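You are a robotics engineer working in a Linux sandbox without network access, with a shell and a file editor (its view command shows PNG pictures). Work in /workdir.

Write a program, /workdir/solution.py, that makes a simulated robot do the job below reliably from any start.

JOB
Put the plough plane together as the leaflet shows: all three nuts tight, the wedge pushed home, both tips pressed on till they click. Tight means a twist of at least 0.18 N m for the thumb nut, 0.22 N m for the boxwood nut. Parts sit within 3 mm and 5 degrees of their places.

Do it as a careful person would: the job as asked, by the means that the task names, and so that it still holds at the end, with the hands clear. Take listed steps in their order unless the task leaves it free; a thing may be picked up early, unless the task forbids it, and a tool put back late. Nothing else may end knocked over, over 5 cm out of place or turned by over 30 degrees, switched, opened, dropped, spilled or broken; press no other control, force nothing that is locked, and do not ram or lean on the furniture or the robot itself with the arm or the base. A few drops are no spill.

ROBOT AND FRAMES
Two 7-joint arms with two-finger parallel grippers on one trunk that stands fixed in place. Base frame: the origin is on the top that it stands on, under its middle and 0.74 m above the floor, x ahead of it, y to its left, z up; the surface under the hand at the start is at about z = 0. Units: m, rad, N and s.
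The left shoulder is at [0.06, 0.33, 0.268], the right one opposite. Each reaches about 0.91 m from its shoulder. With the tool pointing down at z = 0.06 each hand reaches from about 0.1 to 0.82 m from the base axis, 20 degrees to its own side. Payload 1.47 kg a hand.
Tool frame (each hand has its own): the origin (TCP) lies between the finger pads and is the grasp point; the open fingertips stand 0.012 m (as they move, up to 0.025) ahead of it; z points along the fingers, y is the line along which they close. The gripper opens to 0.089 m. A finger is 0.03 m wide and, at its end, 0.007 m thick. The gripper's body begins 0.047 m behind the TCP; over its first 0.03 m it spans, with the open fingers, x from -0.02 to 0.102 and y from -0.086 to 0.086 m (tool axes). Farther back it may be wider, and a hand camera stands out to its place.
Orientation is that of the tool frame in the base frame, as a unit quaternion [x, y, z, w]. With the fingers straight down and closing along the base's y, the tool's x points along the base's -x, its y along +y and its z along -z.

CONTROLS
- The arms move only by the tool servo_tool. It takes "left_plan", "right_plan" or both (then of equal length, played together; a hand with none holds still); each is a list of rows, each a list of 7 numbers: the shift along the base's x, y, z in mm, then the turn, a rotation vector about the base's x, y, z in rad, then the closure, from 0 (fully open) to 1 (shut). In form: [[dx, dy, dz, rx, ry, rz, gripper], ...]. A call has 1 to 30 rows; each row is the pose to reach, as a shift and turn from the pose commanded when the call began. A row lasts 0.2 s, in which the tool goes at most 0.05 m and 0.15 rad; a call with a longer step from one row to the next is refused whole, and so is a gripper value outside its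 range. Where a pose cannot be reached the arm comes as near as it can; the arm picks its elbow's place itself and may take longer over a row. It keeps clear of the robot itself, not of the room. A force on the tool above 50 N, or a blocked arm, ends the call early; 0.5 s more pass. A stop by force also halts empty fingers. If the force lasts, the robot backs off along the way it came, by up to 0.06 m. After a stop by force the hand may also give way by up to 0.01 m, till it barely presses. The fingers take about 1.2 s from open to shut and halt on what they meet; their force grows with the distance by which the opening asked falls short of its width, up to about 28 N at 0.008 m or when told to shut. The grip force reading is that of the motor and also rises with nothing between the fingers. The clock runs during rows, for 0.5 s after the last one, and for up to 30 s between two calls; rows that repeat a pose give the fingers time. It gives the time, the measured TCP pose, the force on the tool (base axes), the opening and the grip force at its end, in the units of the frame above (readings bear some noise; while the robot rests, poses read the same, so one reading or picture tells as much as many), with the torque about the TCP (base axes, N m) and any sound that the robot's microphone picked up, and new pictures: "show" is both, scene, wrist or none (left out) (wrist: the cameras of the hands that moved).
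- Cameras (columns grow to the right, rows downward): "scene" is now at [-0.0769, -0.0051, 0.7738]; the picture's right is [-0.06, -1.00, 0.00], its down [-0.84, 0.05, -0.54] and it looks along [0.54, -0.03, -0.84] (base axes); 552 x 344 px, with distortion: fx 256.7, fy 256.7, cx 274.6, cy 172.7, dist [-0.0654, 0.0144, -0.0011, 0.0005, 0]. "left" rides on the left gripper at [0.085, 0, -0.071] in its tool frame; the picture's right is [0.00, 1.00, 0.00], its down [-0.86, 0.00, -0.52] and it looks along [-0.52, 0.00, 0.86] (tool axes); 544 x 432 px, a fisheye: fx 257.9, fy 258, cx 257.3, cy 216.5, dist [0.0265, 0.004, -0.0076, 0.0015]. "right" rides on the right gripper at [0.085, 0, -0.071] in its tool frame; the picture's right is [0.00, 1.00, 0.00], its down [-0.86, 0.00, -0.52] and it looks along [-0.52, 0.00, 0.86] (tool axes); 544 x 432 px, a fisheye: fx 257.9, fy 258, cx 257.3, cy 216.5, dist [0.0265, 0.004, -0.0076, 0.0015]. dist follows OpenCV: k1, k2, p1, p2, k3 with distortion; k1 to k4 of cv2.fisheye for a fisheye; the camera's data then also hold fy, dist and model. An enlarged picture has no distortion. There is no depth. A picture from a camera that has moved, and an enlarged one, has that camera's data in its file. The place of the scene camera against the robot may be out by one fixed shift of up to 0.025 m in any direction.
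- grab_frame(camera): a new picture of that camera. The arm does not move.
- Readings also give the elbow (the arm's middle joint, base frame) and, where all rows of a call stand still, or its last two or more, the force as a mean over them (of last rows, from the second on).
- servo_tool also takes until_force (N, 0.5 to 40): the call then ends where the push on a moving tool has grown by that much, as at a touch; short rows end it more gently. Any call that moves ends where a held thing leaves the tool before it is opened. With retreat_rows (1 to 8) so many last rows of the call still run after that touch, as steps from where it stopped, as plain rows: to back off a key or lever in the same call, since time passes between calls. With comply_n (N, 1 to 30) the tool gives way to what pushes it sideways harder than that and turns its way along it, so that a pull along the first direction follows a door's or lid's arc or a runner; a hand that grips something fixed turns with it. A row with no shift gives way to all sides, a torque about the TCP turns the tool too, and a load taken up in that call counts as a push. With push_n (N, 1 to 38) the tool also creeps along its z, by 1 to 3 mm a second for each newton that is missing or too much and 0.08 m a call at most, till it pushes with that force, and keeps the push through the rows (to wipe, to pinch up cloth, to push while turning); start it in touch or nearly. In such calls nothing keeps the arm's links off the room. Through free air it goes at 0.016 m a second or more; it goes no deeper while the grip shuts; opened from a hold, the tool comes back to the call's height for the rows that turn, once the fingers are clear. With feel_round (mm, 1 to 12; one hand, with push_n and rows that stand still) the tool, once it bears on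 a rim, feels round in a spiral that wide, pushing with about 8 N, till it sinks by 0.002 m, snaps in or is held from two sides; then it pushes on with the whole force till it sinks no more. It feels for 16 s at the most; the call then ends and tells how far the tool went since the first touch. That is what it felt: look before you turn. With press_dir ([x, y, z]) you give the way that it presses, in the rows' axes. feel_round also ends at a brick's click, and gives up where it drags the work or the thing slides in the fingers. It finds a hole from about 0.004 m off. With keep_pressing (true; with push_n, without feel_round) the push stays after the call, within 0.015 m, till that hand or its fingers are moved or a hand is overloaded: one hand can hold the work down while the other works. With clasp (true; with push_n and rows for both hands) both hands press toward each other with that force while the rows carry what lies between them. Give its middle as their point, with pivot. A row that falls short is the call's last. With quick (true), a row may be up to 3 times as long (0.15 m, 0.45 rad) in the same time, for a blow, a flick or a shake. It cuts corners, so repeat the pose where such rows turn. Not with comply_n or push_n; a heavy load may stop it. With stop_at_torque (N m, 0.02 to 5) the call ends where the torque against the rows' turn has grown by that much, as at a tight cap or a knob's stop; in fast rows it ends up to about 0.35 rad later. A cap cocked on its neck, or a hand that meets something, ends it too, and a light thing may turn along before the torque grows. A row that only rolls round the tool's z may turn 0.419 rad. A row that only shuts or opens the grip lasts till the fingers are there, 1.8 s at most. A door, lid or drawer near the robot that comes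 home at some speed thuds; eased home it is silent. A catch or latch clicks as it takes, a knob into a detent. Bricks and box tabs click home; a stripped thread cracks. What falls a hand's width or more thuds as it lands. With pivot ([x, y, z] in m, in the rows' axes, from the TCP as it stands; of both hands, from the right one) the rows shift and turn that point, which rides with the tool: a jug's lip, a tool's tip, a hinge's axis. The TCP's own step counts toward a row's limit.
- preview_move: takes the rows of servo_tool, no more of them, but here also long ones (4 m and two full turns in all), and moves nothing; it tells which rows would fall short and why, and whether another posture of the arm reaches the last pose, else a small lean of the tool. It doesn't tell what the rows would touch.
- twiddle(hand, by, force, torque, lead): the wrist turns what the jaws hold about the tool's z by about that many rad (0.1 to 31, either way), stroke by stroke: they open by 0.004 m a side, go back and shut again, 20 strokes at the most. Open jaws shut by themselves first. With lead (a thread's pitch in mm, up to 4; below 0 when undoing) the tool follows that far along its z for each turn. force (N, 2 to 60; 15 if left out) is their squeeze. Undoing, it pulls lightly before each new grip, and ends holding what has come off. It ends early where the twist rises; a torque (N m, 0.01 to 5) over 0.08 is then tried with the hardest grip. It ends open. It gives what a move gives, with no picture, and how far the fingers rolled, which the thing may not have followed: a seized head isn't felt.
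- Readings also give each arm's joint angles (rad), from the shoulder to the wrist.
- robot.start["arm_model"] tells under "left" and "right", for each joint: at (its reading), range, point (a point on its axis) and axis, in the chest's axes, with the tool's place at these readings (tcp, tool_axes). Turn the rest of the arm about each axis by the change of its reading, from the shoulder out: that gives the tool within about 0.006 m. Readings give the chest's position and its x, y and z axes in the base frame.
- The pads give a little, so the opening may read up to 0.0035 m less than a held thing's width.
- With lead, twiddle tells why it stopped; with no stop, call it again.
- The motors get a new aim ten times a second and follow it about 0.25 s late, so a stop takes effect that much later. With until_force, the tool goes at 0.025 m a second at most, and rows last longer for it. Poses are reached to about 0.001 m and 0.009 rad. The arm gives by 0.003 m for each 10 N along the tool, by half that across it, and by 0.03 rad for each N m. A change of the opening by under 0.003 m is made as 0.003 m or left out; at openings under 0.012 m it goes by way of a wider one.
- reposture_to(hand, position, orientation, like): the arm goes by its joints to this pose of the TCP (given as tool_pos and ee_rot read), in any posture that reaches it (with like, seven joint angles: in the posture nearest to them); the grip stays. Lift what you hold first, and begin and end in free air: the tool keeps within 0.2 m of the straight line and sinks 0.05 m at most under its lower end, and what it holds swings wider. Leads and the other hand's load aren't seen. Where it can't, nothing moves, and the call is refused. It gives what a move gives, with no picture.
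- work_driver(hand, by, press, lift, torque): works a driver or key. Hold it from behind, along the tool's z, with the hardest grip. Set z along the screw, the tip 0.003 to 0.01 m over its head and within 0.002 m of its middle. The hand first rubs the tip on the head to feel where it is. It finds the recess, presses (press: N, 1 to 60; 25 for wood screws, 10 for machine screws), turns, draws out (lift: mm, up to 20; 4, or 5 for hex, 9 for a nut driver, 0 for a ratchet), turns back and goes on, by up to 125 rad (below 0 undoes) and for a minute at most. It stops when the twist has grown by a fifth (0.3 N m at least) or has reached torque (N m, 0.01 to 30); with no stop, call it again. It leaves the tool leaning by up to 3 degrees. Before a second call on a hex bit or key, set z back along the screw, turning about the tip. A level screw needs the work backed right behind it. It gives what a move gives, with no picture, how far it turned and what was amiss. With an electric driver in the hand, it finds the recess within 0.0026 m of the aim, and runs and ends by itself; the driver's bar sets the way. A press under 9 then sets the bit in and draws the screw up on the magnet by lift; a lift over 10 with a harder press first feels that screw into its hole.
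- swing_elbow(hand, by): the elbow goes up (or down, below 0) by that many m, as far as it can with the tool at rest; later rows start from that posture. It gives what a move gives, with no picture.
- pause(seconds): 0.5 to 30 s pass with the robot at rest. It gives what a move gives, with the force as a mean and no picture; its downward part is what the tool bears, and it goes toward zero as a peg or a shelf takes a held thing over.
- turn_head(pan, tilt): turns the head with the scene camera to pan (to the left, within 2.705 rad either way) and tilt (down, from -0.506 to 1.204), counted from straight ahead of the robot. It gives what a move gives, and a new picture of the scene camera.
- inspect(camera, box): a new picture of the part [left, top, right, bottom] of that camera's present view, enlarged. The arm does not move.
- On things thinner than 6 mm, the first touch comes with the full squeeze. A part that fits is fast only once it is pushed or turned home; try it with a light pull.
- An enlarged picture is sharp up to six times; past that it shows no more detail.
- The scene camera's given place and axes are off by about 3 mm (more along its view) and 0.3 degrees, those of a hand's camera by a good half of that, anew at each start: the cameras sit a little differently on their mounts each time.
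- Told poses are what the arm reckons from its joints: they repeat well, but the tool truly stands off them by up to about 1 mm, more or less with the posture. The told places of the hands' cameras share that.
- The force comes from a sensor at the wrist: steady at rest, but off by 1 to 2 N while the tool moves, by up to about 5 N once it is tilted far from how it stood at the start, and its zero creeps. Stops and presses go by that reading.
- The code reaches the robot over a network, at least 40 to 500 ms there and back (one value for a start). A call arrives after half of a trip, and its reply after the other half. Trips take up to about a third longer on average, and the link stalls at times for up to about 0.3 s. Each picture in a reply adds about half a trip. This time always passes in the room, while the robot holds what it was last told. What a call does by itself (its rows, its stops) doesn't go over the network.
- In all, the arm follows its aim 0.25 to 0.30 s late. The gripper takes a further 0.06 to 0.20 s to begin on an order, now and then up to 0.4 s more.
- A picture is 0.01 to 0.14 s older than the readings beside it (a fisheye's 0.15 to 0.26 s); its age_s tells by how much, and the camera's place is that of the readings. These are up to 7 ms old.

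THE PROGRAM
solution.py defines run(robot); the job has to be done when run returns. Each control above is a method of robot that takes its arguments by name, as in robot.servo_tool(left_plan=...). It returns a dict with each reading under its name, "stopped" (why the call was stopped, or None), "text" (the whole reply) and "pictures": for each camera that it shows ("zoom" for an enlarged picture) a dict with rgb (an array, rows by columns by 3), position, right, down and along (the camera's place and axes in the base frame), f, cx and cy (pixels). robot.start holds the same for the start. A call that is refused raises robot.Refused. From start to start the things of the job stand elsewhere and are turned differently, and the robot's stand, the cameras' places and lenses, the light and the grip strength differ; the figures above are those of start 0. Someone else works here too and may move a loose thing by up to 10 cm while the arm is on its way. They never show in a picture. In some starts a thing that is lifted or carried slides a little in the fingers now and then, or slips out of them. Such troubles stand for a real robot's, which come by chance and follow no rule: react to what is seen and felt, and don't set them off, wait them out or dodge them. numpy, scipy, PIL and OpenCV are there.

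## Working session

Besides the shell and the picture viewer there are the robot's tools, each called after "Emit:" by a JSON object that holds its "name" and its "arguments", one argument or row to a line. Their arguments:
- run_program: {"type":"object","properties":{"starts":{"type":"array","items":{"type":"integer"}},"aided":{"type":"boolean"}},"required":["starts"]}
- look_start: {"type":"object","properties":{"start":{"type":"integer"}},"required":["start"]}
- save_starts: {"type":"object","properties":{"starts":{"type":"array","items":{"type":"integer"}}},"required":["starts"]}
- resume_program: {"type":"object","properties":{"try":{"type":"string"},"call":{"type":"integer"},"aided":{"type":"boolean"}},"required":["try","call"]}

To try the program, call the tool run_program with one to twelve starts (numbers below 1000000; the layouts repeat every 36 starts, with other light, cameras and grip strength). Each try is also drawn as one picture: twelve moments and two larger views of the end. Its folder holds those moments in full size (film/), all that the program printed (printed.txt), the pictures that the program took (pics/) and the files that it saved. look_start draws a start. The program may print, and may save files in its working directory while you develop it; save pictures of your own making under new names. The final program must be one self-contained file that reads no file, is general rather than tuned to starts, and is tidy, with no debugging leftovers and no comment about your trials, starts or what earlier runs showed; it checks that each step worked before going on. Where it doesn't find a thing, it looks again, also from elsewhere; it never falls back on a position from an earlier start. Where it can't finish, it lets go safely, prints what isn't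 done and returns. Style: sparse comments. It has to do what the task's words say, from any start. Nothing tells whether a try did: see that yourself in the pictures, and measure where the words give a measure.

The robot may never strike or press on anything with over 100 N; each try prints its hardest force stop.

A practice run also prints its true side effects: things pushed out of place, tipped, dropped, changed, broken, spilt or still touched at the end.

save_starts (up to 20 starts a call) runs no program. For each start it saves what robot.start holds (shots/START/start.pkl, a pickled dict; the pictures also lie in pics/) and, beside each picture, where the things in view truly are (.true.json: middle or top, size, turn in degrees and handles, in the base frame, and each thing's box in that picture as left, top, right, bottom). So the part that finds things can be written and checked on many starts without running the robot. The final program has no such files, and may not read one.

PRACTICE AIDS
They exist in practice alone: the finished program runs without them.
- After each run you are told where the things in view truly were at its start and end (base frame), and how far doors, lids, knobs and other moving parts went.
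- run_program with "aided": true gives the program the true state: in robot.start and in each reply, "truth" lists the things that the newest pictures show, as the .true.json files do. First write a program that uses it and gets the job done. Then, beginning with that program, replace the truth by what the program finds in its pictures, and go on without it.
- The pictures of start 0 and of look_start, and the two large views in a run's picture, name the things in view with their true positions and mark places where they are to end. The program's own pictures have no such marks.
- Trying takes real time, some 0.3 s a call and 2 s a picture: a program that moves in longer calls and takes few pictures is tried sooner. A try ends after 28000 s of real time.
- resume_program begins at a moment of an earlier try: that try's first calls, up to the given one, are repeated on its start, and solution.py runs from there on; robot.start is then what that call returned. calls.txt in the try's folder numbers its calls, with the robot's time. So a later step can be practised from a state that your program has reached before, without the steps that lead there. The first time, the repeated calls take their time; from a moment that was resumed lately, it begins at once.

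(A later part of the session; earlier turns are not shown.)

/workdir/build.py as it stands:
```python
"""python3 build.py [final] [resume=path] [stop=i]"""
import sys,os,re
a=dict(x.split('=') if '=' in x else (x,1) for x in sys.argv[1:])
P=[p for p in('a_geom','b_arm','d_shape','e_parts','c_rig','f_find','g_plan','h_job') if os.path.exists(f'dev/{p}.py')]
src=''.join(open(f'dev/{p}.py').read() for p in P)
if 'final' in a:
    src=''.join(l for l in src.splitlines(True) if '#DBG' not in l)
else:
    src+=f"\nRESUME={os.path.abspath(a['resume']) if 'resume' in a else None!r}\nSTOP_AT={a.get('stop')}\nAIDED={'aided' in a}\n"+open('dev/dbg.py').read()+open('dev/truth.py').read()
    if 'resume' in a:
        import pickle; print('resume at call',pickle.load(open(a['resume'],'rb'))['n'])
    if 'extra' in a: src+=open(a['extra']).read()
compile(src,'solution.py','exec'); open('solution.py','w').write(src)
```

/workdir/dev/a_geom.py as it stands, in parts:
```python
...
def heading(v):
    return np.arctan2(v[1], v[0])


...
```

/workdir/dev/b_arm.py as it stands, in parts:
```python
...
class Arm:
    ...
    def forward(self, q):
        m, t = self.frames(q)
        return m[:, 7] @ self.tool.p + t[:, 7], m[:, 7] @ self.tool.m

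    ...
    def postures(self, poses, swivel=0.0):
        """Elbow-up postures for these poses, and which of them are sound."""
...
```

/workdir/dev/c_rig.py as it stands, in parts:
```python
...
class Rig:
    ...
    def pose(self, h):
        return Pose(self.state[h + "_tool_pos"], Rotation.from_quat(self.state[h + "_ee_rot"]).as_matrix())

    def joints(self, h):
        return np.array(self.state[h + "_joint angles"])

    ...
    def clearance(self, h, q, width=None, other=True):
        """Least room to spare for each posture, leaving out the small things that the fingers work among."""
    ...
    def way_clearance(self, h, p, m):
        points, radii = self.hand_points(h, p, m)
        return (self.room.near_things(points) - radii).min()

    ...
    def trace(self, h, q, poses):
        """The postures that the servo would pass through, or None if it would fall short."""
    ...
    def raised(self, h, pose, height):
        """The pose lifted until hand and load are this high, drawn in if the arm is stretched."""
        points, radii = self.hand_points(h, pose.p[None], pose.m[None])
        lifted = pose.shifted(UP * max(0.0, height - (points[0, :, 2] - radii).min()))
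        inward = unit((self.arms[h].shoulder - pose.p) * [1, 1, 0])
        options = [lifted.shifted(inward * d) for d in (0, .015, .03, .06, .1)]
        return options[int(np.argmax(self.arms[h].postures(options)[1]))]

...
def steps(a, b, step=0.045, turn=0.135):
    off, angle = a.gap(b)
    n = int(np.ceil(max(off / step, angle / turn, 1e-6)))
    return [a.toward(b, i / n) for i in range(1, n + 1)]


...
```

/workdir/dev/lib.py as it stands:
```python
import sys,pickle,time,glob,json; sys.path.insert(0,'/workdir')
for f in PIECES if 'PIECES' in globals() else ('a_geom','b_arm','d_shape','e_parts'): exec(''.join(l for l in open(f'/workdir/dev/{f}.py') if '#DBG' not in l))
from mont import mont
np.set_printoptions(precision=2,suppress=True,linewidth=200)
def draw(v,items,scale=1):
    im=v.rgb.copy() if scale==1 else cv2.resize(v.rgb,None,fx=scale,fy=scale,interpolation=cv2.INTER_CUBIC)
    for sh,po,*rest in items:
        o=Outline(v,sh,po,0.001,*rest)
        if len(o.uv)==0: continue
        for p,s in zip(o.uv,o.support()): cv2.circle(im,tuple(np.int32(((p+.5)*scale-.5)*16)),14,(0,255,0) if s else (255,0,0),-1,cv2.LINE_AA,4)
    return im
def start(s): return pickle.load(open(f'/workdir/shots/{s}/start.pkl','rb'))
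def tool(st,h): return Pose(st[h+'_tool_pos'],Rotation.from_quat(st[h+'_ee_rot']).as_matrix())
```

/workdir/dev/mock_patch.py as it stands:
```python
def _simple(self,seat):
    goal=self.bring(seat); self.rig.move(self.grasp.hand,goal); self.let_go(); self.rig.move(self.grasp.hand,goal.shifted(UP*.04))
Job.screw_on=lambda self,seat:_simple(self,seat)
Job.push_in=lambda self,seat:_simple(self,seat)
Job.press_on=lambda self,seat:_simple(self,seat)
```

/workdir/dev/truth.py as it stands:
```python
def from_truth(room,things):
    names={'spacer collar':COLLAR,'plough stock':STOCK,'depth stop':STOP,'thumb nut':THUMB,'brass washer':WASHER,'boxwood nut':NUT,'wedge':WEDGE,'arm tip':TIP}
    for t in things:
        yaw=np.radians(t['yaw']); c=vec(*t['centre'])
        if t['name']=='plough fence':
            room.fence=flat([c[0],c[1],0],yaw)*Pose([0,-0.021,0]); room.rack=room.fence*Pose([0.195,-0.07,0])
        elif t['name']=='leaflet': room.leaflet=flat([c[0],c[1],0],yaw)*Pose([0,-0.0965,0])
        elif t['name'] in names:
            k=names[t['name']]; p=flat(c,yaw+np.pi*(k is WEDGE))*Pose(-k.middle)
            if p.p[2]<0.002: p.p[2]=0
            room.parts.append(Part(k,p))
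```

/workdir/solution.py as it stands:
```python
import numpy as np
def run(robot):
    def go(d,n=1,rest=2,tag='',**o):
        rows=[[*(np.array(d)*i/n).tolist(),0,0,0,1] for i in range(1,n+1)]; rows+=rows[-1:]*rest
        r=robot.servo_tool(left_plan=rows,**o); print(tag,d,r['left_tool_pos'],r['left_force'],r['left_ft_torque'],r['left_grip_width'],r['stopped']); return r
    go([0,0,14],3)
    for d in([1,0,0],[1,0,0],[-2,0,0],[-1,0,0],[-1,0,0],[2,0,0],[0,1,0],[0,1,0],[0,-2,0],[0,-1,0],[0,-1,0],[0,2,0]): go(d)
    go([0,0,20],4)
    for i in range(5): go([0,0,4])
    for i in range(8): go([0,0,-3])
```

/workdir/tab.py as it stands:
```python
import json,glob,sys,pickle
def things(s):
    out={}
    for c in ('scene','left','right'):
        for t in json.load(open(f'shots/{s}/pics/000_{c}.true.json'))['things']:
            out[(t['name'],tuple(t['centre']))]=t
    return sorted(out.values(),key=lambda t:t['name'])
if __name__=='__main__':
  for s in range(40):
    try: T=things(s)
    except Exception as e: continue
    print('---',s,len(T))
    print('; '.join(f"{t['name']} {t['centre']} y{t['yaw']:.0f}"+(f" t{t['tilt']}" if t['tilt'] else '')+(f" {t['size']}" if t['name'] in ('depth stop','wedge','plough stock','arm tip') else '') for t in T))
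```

```bash
cd /workdir
cat > /tmp/why.py <<'E'
def why(rig,h,goal,then):
    arm,here,q0=rig.arms[h],rig.pose(h),rig.joints(h)
    print('  here',here.p,q0,'goal',goal.p,'yaw',round(heading(goal.m[:,0]),2),'tilt',round(goal.tilt,2),'now',rig.clearance(h,q0))
    sequel=[x for a,b in zip([goal,*then],then) for x in steps(a,b,0.03)]
    c=lambda q: None if q is None else round(float(rig.clearance(h,q).min()),3)
    for hs in((.05,.05),(.14,.14),(.22,.22)):
        start,end=rig.raised(h,here,hs[0]),rig.raised(h,goal,hs[1]); first=rig.trace(h,q0,steps(here,start)); print('  ',hs,'rise',c(first))
        if first is None: continue
        for sw in(0,.45,-.45,.9):
            q1,ok=arm.postures([end],sw)
            if ok[0]:
                sweep=np.linspace(first[-1],q1[0],60); print('     sw',sw,q1[0],'way',round(rig.way_clearance(h,*arm.forward(sweep)),3),'sweep',c(sweep),'fall',c(rig.trace(h,q1,steps(end,goal)+sequel)))
_go=Job.go
def go(self,h,options):
    try: return _go(self,h,options)
    except Failed:
        print('  options',len(options))
        if options: why(self.rig,h,*options[0])
        raise
Job.go=go
E
cp dev/mock_patch.py /tmp/mp.py; cat /tmp/why.py >> dev/mock_patch.py; python3 dev/mock.py 0 2 7 15 23 28 35 | cut -c1-200
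```

```text
  options 1
  here [0.14 0.06 0.03] [ 0.48 -0.26  1.01  2.96  0.94  0.29 -0.95] goal [ 0.6  -0.08  0.09] yaw -0.87 tilt 0.15 now [0.02]
   (0.05, 0.05) rise 0.022
     sw 0 [ 0.63  0.76  0.    1.4   0.05  0.84 -0.26] way 0.01 sweep 0.004 fall 0.084
     sw 0.45 [ 0.31  0.81  0.45  1.39 -0.37  0.88 -0.03] way 0.01 sweep 0.001 fall 0.084
     sw -0.45 [ 0.95  0.81 -0.45  1.38  0.46  0.9  -0.48] way 0.01 sweep 0.002 fall 0.084
     sw 0.9 [ 0.05  0.99  0.9   1.35 -0.82  1.03  0.17] way 0.01 sweep -0.007 fall 0.047
   (0.14, 0.14) rise -0.009
     sw 0 [ 0.63  0.66  0.    1.3   0.04  1.03 -0.25] way 0.05 sweep -0.009 fall 0.084
     sw 0.45 [ 0.33  0.71  0.45  1.3  -0.3   1.05 -0.08] way 0.05 sweep -0.009 fall 0.084
     sw -0.45 [ 0.93  0.71 -0.45  1.29  0.37  1.07 -0.42] way 0.05 sweep -0.009 fall 0.084
     sw 0.9 [ 0.08  0.86  0.9   1.27 -0.68  1.16  0.1 ] way 0.05 sweep -0.009 fall 0.054
   (0.22, 0.22) rise -0.019
     sw 0 [ 0.63  0.64  0.    1.11  0.04  1.24 -0.24] way 0.118 sweep -0.019 fall 0.084
     sw 0.45 [ 0.36  0.68  0.45  1.11 -0.26  1.26 -0.1 ] way 0.118 sweep -0.019 fall 0.084
     sw -0.45 [ 0.9   0.68 -0.45  1.11  0.34  1.27 -0.38] way 0.118 sweep -0.019 fall 0.084
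     sw 0.9 [ 0.14  0.81  0.9   1.09 -0.61  1.35  0.04] way 0.118 sweep -0.019 fall 0.057
0 t251 n95 j1 cpu6 (np.float64(0.015), 'boxwood nut') r r r l Fr r r0.3 l r FAIL wedge: the left arm has no clear way @['fit_part', '<lambda>', '_simple', 'bring', 'go', 'go']
  options 8
  here [ 0.4  -0.03  0.16] [ 1.09  0.17 -0.29  2.04  0.06  0.94 -2.37] goal [ 0.11 -0.14  0.08] yaw -0.38 tilt 0.0 now [0.15]
   (0.05, 0.05) rise 0.149
     sw 0 [ 1.46  0.24  0.    2.2  -0.    0.71  1.08] way 0.009 sweep -0.001 fall -0.007
     sw 0.45 [ 1.02  0.26  0.45  2.2  -0.17  0.72  1.21] way 0.004 sweep -0.001 fall -0.007
     sw -0.45 [ 1.91  0.26 -0.45  2.2   0.17  0.72  0.96] way 0.009 sweep -0.001 fall -0.007
     sw 0.9 [ 0.59  0.38  0.9   2.18 -0.43  0.76  1.39] way -0.006 sweep -0.001 fall -0.007
   (0.14, 0.14) rise 0.149
     sw 0 [ 1.46  0.1   0.    2.12 -0.    0.92  1.08] way 0.027 sweep -0.019 fall -0.012
     sw 0.45 [ 1.03  0.11  0.45  2.12 -0.06  0.92  1.12] way 0.024 sweep -0.019 fall -0.012
     sw -0.45 [ 1.9   0.11 -0.45  2.12  0.06  0.92  1.04] way 0.027 sweep -0.019 fall -0.012
     sw 0.9 [ 0.59  0.15  0.9   2.12 -0.15  0.93  1.19] way 0.019 sweep -0.019 fall -0.012
   (0.22, 0.22) rise 0.148
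     sw 0 [ 1.46  0.01  0.    1.98 -0.    1.15  1.08] way 0.107 sweep -0.023 fall -0.021
     sw 0.45 [ 1.02  0.02  0.45  1.98 -0.01  1.15  1.09] way 0.106 sweep -0.023 fall -0.021
     sw -0.45 [ 1.91  0.02 -0.45  1.98  0.01  1.15  1.07] way 0.107 sweep -0.023 fall -0.021
     sw 0.9 [ 0.57  0.02  0.9   1.98 -0.02  1.15  1.1 ] way 0.105 sweep -0.023 fall -0.021
2 t99 n36 j0 cpu8 (np.float64(0.043), 'spacer collar') l l Fl FAIL depth stop: the left arm has no clear way @['fit_part', 'take', 'go', 'go']
  options 5
  here [ 0.45 -0.06  0.13] [ 0.62  0.38  0.19  1.85 -0.09  0.93 -2.3 ] goal [ 0.18 -0.23  0.08] yaw 1.15 tilt 0.0 now [0.13]
   (0.05, 0.05) rise 0.126
     sw 0 [ 1.37  0.53  0.    1.77 -0.    0.84  2.52] way 0.006 sweep -0.007 fall -0.014
     sw 0.45 [ 0.98  0.58  0.45  1.76 -0.32  0.87  2.72] way 0.005 sweep -0.007 fall -0.014
     sw -0.45 [ 1.75  0.58 -0.45  1.76  0.32  0.87  2.31] way 0.003 sweep -0.007 fall -0.014
     sw 0.9 [ 0.63  0.76  0.9   1.73 -0.7   1.    2.95] way -0.001 sweep -0.007 fall -0.014
   (0.14, 0.14) rise 0.125
     sw 0 [ 1.37  0.41  0.    1.69 -0.    1.05  2.52] way 0.045 sweep -0.016 fall -0.014
     sw 0.45 [ 0.99  0.44  0.45  1.68 -0.22  1.06  2.66] way 0.045 sweep -0.016 fall -0.014
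     sw -0.45 [ 1.74  0.44 -0.45  1.68  0.22  1.07  2.38] way 0.042 sweep -0.016 fall -0.014
     sw 0.9 [ 0.65  0.58  0.9   1.66 -0.5   1.14  2.83] way 0.039 sweep -0.016 fall -0.014
   (0.22, 0.22) rise 0.123
     sw 0 [ 1.37  0.35  0.    1.53 -0.    1.26  2.52] way 0.113 sweep -0.004 fall -0.017
     sw 0.45 [ 1.    0.38  0.45  1.53 -0.17  1.27  2.63] way 0.113 sweep -0.004 fall -0.017
     sw -0.45 [ 1.73  0.38 -0.45  1.53  0.17  1.27  2.41] way 0.112 sweep -0.004 fall -0.017
     sw 0.9 [ 0.67  0.5   0.9   1.52 -0.4   1.32  2.77] way 0.109 sweep -0.004 fall -0.017
7 t106 n38 j1 cpu6 (np.float64(0.04), 'depth stop') l l l0.15 l FAIL thumb nut: the left arm has no clear way @['fit_part', 'take', 'go', 'go']
  options 20
  here [0.36 0.53 0.36] [ 0.18 -0.5  -0.58  2.05 -0.27  1.52  0.27] goal [ 0.18 -0.22  0.07] yaw -1.52 tilt 0.0 now [0.17]
   (0.05, 0.05) rise 0.165
     sw 0 [ 1.35  0.49  0.    1.84  0.    0.81 -0.17] way 0.034 sweep -0.019 fall -0.026
     sw 0.45 [ 0.95  0.54  0.45  1.84 -0.3   0.84  0.03] way 0.034 sweep -0.019 fall -0.026
     sw -0.45 [ 1.75  0.54 -0.45  1.84  0.3   0.84 -0.37] way 0.034 sweep -0.019 fall -0.026
     sw 0.9 [ 0.59  0.72  0.9   1.81 -0.68  0.96  0.27] way 0.022 sweep -0.019 fall -0.026
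   (0.14, 0.14) rise 0.165
     sw 0 [ 1.35  0.36  0.    1.76  0.    1.02 -0.17] way 0.124 sweep -0.031 fall -0.029
     sw 0.45 [ 0.96  0.39  0.45  1.76 -0.2   1.04 -0.04] way 0.116 sweep -0.031 fall -0.029
     sw -0.45 [ 1.74  0.4  -0.45  1.75  0.2   1.04 -0.3 ] way 0.12 sweep -0.031 fall -0.029
     sw 0.9 [ 0.6   0.53  0.9   1.74 -0.46  1.1   0.13] way 0.087 sweep -0.031 fall -0.029
   (0.22, 0.22) rise 0.165
     sw 0 [ 1.35  0.3   0.    1.61  0.    1.23 -0.17] way 0.179 sweep -0.031 fall -0.034
     sw 0.45 [ 0.97  0.33  0.45  1.61 -0.15  1.24 -0.07] way 0.173 sweep -0.031 fall -0.034
     sw -0.45 [ 1.73  0.33 -0.45  1.61  0.15  1.24 -0.27] way 0.172 sweep -0.031 fall -0.034
     sw 0.9 [ 0.62  0.43  0.9   1.6  -0.35  1.28  0.06] way 0.15 sweep -0.031 fall -0.034
15 t212 n82 j1 cpu12 (np.float64(0.014), 'boxwood nut') r Fl0.15 l0.15 l l l l r FAIL boxwood nut: the left arm has no clear way @['fit_part', 'take', 'go', 'go']
  options 34
  here [ 0.56 -0.03  0.15] [ 0.86  0.6  -0.3   1.47  0.19  1.1  -0.  ] goal [ 0.45 -0.2   0.07] yaw -0.82 tilt 0.0 now [0.14]
   (0.05, 0.05) rise 0.142
     sw 0 [ 0.93  0.82  0.    1.28 -0.    1.04  0.11] way -0.002 sweep 0.028 fall 0.029
     sw 0.45 [ 0.64  0.88  0.45  1.27 -0.39  1.08  0.31] way -0.007 sweep 0.028 fall 0.029
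     sw -0.45 [ 1.23  0.88 -0.45  1.27  0.39  1.08 -0.08] way -0.002 sweep 0.028 fall 0.029
     sw 0.9 [ 0.4   1.04  0.9   1.24 -0.8   1.22  0.49] way -0.009 sweep 0.028 fall 0.029
   (0.14, 0.14) rise 0.158
     sw 0 [ 0.93  0.74  0.    1.17 -0.    1.24  0.11] way 0.026 sweep -0.011 fall -0.007
     sw 0.45 [ 0.66  0.78  0.45  1.16 -0.33  1.27  0.27] way 0.018 sweep -0.011 fall -0.007
     sw -0.45 [ 1.21  0.78 -0.45  1.16  0.33  1.27 -0.05] way 0.027 sweep -0.011 fall -0.007
     sw 0.9 [ 0.44  0.92  0.9   1.13 -0.69  1.38  0.43] way 0.006 sweep -0.011 fall -0.007
   (0.22, 0.22) rise 0.174
     sw 0 [ 0.93  0.74  0.    0.94 -0.    1.47  0.11] way 0.106 sweep -0.001 fall -0.011
     sw 0.45 [ 0.71  0.78  0.45  0.93 -0.31  1.49  0.24] way 0.099 sweep -0.001 fall -0.011
     sw -0.45 [ 1.16  0.78 -0.45  0.93  0.31  1.49 -0.02] way 0.107 sweep -0.001 fall -0.011
     sw 0.9 [ 0.53  0.89  0.9   0.91 -0.66  1.58  0.37] way 0.085 sweep -0.001 fall -0.011
23 t36 n12 j0 cpu6 (np.float64(0.057), 'spacer collar') l FAIL spacer collar: the left arm has no clear way @['fit_part', 'take', 'go', 'go']
  options 4
  here [ 0.44 -0.04  0.15] [ 1.19 -0.04 -0.54  2.42  0.05  0.46 -0.18] goal [ 0.42 -0.33  0.36] yaw 0.0 tilt 0.0 now [0.07]
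   (0.05, 0.05) rise 0.069
     sw 0 [ 0.   -0.39  0.    2.06  0.    1.48  0.  ] way 0.021 sweep 0.013 fall 0.031
     sw 0.45 [-0.59 -0.45  0.45  2.05  0.19  1.5  -0.19] way 0.02 sweep 0.025 fall 0.088
     sw -0.45 [ 0.59 -0.45 -0.45  2.05 -0.19  1.5   0.19] way 0.021 sweep -0.032 fall -0.032
   (0.14, 0.14) rise 0.059
     sw 0 [ 0.   -0.39  0.    2.06  0.    1.48  0.  ] way 0.032 sweep 0.011 fall 0.031
     sw 0.45 [-0.59 -0.45  0.45  2.05  0.19  1.5  -0.19] way 0.032 sweep 0.022 fall 0.088
     sw -0.45 [ 0.59 -0.45 -0.45  2.05 -0.19  1.5   0.19] way 0.032 sweep -0.032 fall -0.032
   (0.22, 0.22) rise 0.024
     sw 0 [ 0.   -0.39  0.    2.06  0.    1.48  0.  ] way 0.109 sweep 0.003 fall 0.031
     sw 0.45 [-0.59 -0.45  0.45  2.05  0.19  1.5  -0.19] way 0.109 sweep 0.01 fall 0.088
     sw -0.45 [ 0.59 -0.45 -0.45  2.05 -0.19  1.5   0.19] way 0.109 sweep -0.032 fall -0.032
28 t61 n20 j0 cpu3 (np.float64(0.051), 'spacer collar') r r0.3 FAIL stock: the right arm has no clear way @['fit_part', 'take', 'use', 'park', 'go', 'go']
  options 24
  here [0.47 0.23 0.03] [ 1.04  1.05 -0.2   1.03  0.19  1.08 -0.18] goal [0.56 0.04 0.16] yaw 0.52 tilt 0.0 now [0.02]
   (0.05, 0.05) rise 0.009
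     sw 0 [ 0.63  0.56  0.    1.45 -0.    1.13  0.11] way 0.007 sweep 0.009 fall 0.059
     sw 0.45 [ 0.3   0.61  0.45  1.45 -0.27  1.15  0.27] way 0.003 sweep 0.009 fall 0.059
     sw -0.45 [ 0.96  0.61 -0.45  1.45  0.27  1.15 -0.05] way 0.008 sweep 0.009 fall 0.059
     sw 0.9 [ 0.01  0.76  0.9   1.42 -0.6   1.25  0.44] way -0.006 sweep 0.009 fall 0.059
   (0.14, 0.14) rise -0.017
     sw 0 [ 0.63  0.55  0.    1.43 -0.    1.17  0.11] way 0.027 sweep -0.015 fall 0.059
     sw 0.45 [ 0.3   0.59  0.45  1.42 -0.26  1.19  0.26] way 0.024 sweep -0.015 fall 0.059
     sw -0.45 [ 0.96  0.59 -0.45  1.42  0.26  1.19 -0.05] way 0.027 sweep -0.015 fall 0.059
     sw 0.9 [ 0.02  0.74  0.9   1.4  -0.58  1.28  0.43] way 0.006 sweep -0.015 fall 0.059
   (0.22, 0.22) rise -0.016
     sw 0 [ 0.63  0.52  0.    1.23 -0.    1.38  0.11] way 0.107 sweep -0.008 fall 0.059
     sw 0.45 [ 0.33  0.56  0.45  1.23 -0.24  1.4   0.23] way 0.102 sweep -0.008 fall 0.059
     sw -0.45 [ 0.93  0.56 -0.45  1.23  0.24  1.4  -0.02] way 0.107 sweep -0.008 fall 0.059
     sw 0.9 [ 0.07  0.69  0.9   1.21 -0.52  1.47  0.38] way 0.083 sweep -0.008 fall 0.059
35 t43 n15 j0 cpu2 (np.float64(0.016), 'spacer collar') r FAIL spacer collar: the right arm has no clear way @['fit_part', 'slide_on', 'bring', 'go', 'go']
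```

```bash
cd /workdir && ls -la . dev runs && cat build.py && wc -l dev/*.py
```

```text
.:
total 48
drwxr-xr-x  7 agent agent 4096 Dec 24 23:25 .
drwxr-xr-x 22 root  root  4096 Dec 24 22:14 ..
-rw-r--r--  1 agent agent  813 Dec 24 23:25 build.py
drwxr-xr-x  2 agent agent 4096 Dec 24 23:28 dev
-rw-r--r--  1 agent agent  578 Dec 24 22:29 mont.py
drwxr-xr-x  2 agent agent 4096 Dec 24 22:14 pics
drwxr-xr-x 15 agent agent 4096 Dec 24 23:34 runs
drwxr-xr-x 42 agent agent 4096 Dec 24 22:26 shots
-rw-r--r--  1 agent agent  561 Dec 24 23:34 solution.py
drwxr-xr-x  3 agent agent 4096 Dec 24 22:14 start0
-rw-r--r--  1 agent agent  617 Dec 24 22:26 tab.py

dev:
total 136
drwxr-xr-x 2 agent agent  4096 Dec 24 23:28 .
drwxr-xr-x 7 agent agent  4096 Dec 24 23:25 ..
-rw-r--r-- 1 agent agent  2265 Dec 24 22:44 a_geom.py
-rw-r--r-- 1 agent agent  6193 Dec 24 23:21 b_arm.py
-rw-r--r-- 1 agent agent  2082 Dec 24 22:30 base0.py
-rw-r--r-- 1 agent agent 11947 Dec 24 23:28 c_rig.py
-rw-r--r-- 1 agent agent 12052 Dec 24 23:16 d_shape.py
-rw-r--r-- 1 agent agent  3508 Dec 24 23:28 dbg.py
-rw-r--r-- 1 agent agent  6590 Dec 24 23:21 e_parts.py
-rw-r--r-- 1 agent agent  2586 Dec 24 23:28 g_plan.py
-rw-r--r-- 1 agent agent  8345 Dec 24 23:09 geo_fit.py
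-rw-r--r-- 1 agent agent  1611 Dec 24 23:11 geo_fit3.py
-rw-r--r-- 1 agent agent  8992 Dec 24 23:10 geo_lib.py
-rw-r--r-- 1 agent agent 12844 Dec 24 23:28 h_job.py
-rw-r--r-- 1 agent agent  2525 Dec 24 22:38 kin0.py
-rw-r--r-- 1 agent agent   876 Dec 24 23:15 lib.py
-rw-r--r-- 1 agent agent  3392 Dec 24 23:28 mock.py
-rw-r--r-- 1 agent agent  1391 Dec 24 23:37 mock_patch.py
-rw-r--r-- 1 agent agent   167 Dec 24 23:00 old_consts.py
-rw-r--r-- 1 agent agent  1643 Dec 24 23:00 old_photo_run.py
-rw-r--r-- 1 agent agent   697 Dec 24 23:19 truth.py

runs:
total 60
drwxr-xr-x 15 agent agent 4096 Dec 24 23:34 .
drwxr-xr-x  7 agent agent 4096 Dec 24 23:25 ..
drwxr-xr-x  3 agent agent 4096 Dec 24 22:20 002_start1
drwxr-xr-x  4 agent agent 4096 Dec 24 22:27 004_start1
drwxr-xr-x  4 agent agent 4096 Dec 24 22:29 005_start1
drwxr-xr-x  4 agent agent 4096 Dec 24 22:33 006_start30
drwxr-xr-x  4 agent agent 4096 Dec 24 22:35 007_start30
drwxr-xr-x  4 agent agent 4096 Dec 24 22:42 008_start30
drwxr-xr-x  4 agent agent 4096 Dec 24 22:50 009_start33
drwxr-xr-x  4 agent agent 4096 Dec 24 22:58 010_start28
drwxr-xr-x  4 agent agent 4096 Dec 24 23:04 011_start28
drwxr-xr-x  4 agent agent 4096 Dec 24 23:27 012_start19
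drwxr-xr-x  4 agent agent 4096 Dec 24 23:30 013_start19
drwxr-xr-x  3 agent agent 4096 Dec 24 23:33 014_start19
drwxr-xr-x  3 agent agent 4096 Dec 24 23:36 015_start19
"""python3 build.py [final] [resume=path] [stop=i]"""
import sys,os,re
a=dict(x.split('=') if '=' in x else (x,1) for x in sys.argv[1:])
P=[p for p in('a_geom','b_arm','d_shape','e_parts','c_rig','f_find','g_plan','h_job') if os.path.exists(f'dev/{p}.py')]
src=''.join(open(f'dev/{p}.py').read() for p in P)
if 'final' in a:
    src=''.join(l for l in src.splitlines(True) if '#DBG' not in l)
else:
    src+=f"\nRESUME={os.path.abspath(a['resume']) if 'resume' in a else None!r}\nSTOP_AT={a.get('stop')}\nAIDED={'aided' in a}\n"+open('dev/dbg.py').read()+open('dev/truth.py').read()
    if 'resume' in a:
        import pickle; print('resume at call',pickle.load(open(a['resume'],'rb'))['n'])
    if 'extra' in a: src+=open(a['extra']).read()
compile(src,'solution.py','exec'); open('solution.py','w').write(src)
   96 dev/a_geom.py
  126 dev/b_arm.py
   38 dev/base0.py
  247 dev/c_rig.py
  238 dev/d_shape.py
   58 dev/dbg.py
  135 dev/e_parts.py
   54 dev/g_plan.py
  111 dev/geo_fit.py
   17 dev/geo_fit3.py
  120 dev/geo_lib.py
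  253 dev/h_job.py
   49 dev/kin0.py
   13 dev/lib.py
   56 dev/mock.py
   25 dev/mock_patch.py
    3 dev/old_consts.py
   25 dev/old_photo_run.py
   11 dev/truth.py
 1675 total
```

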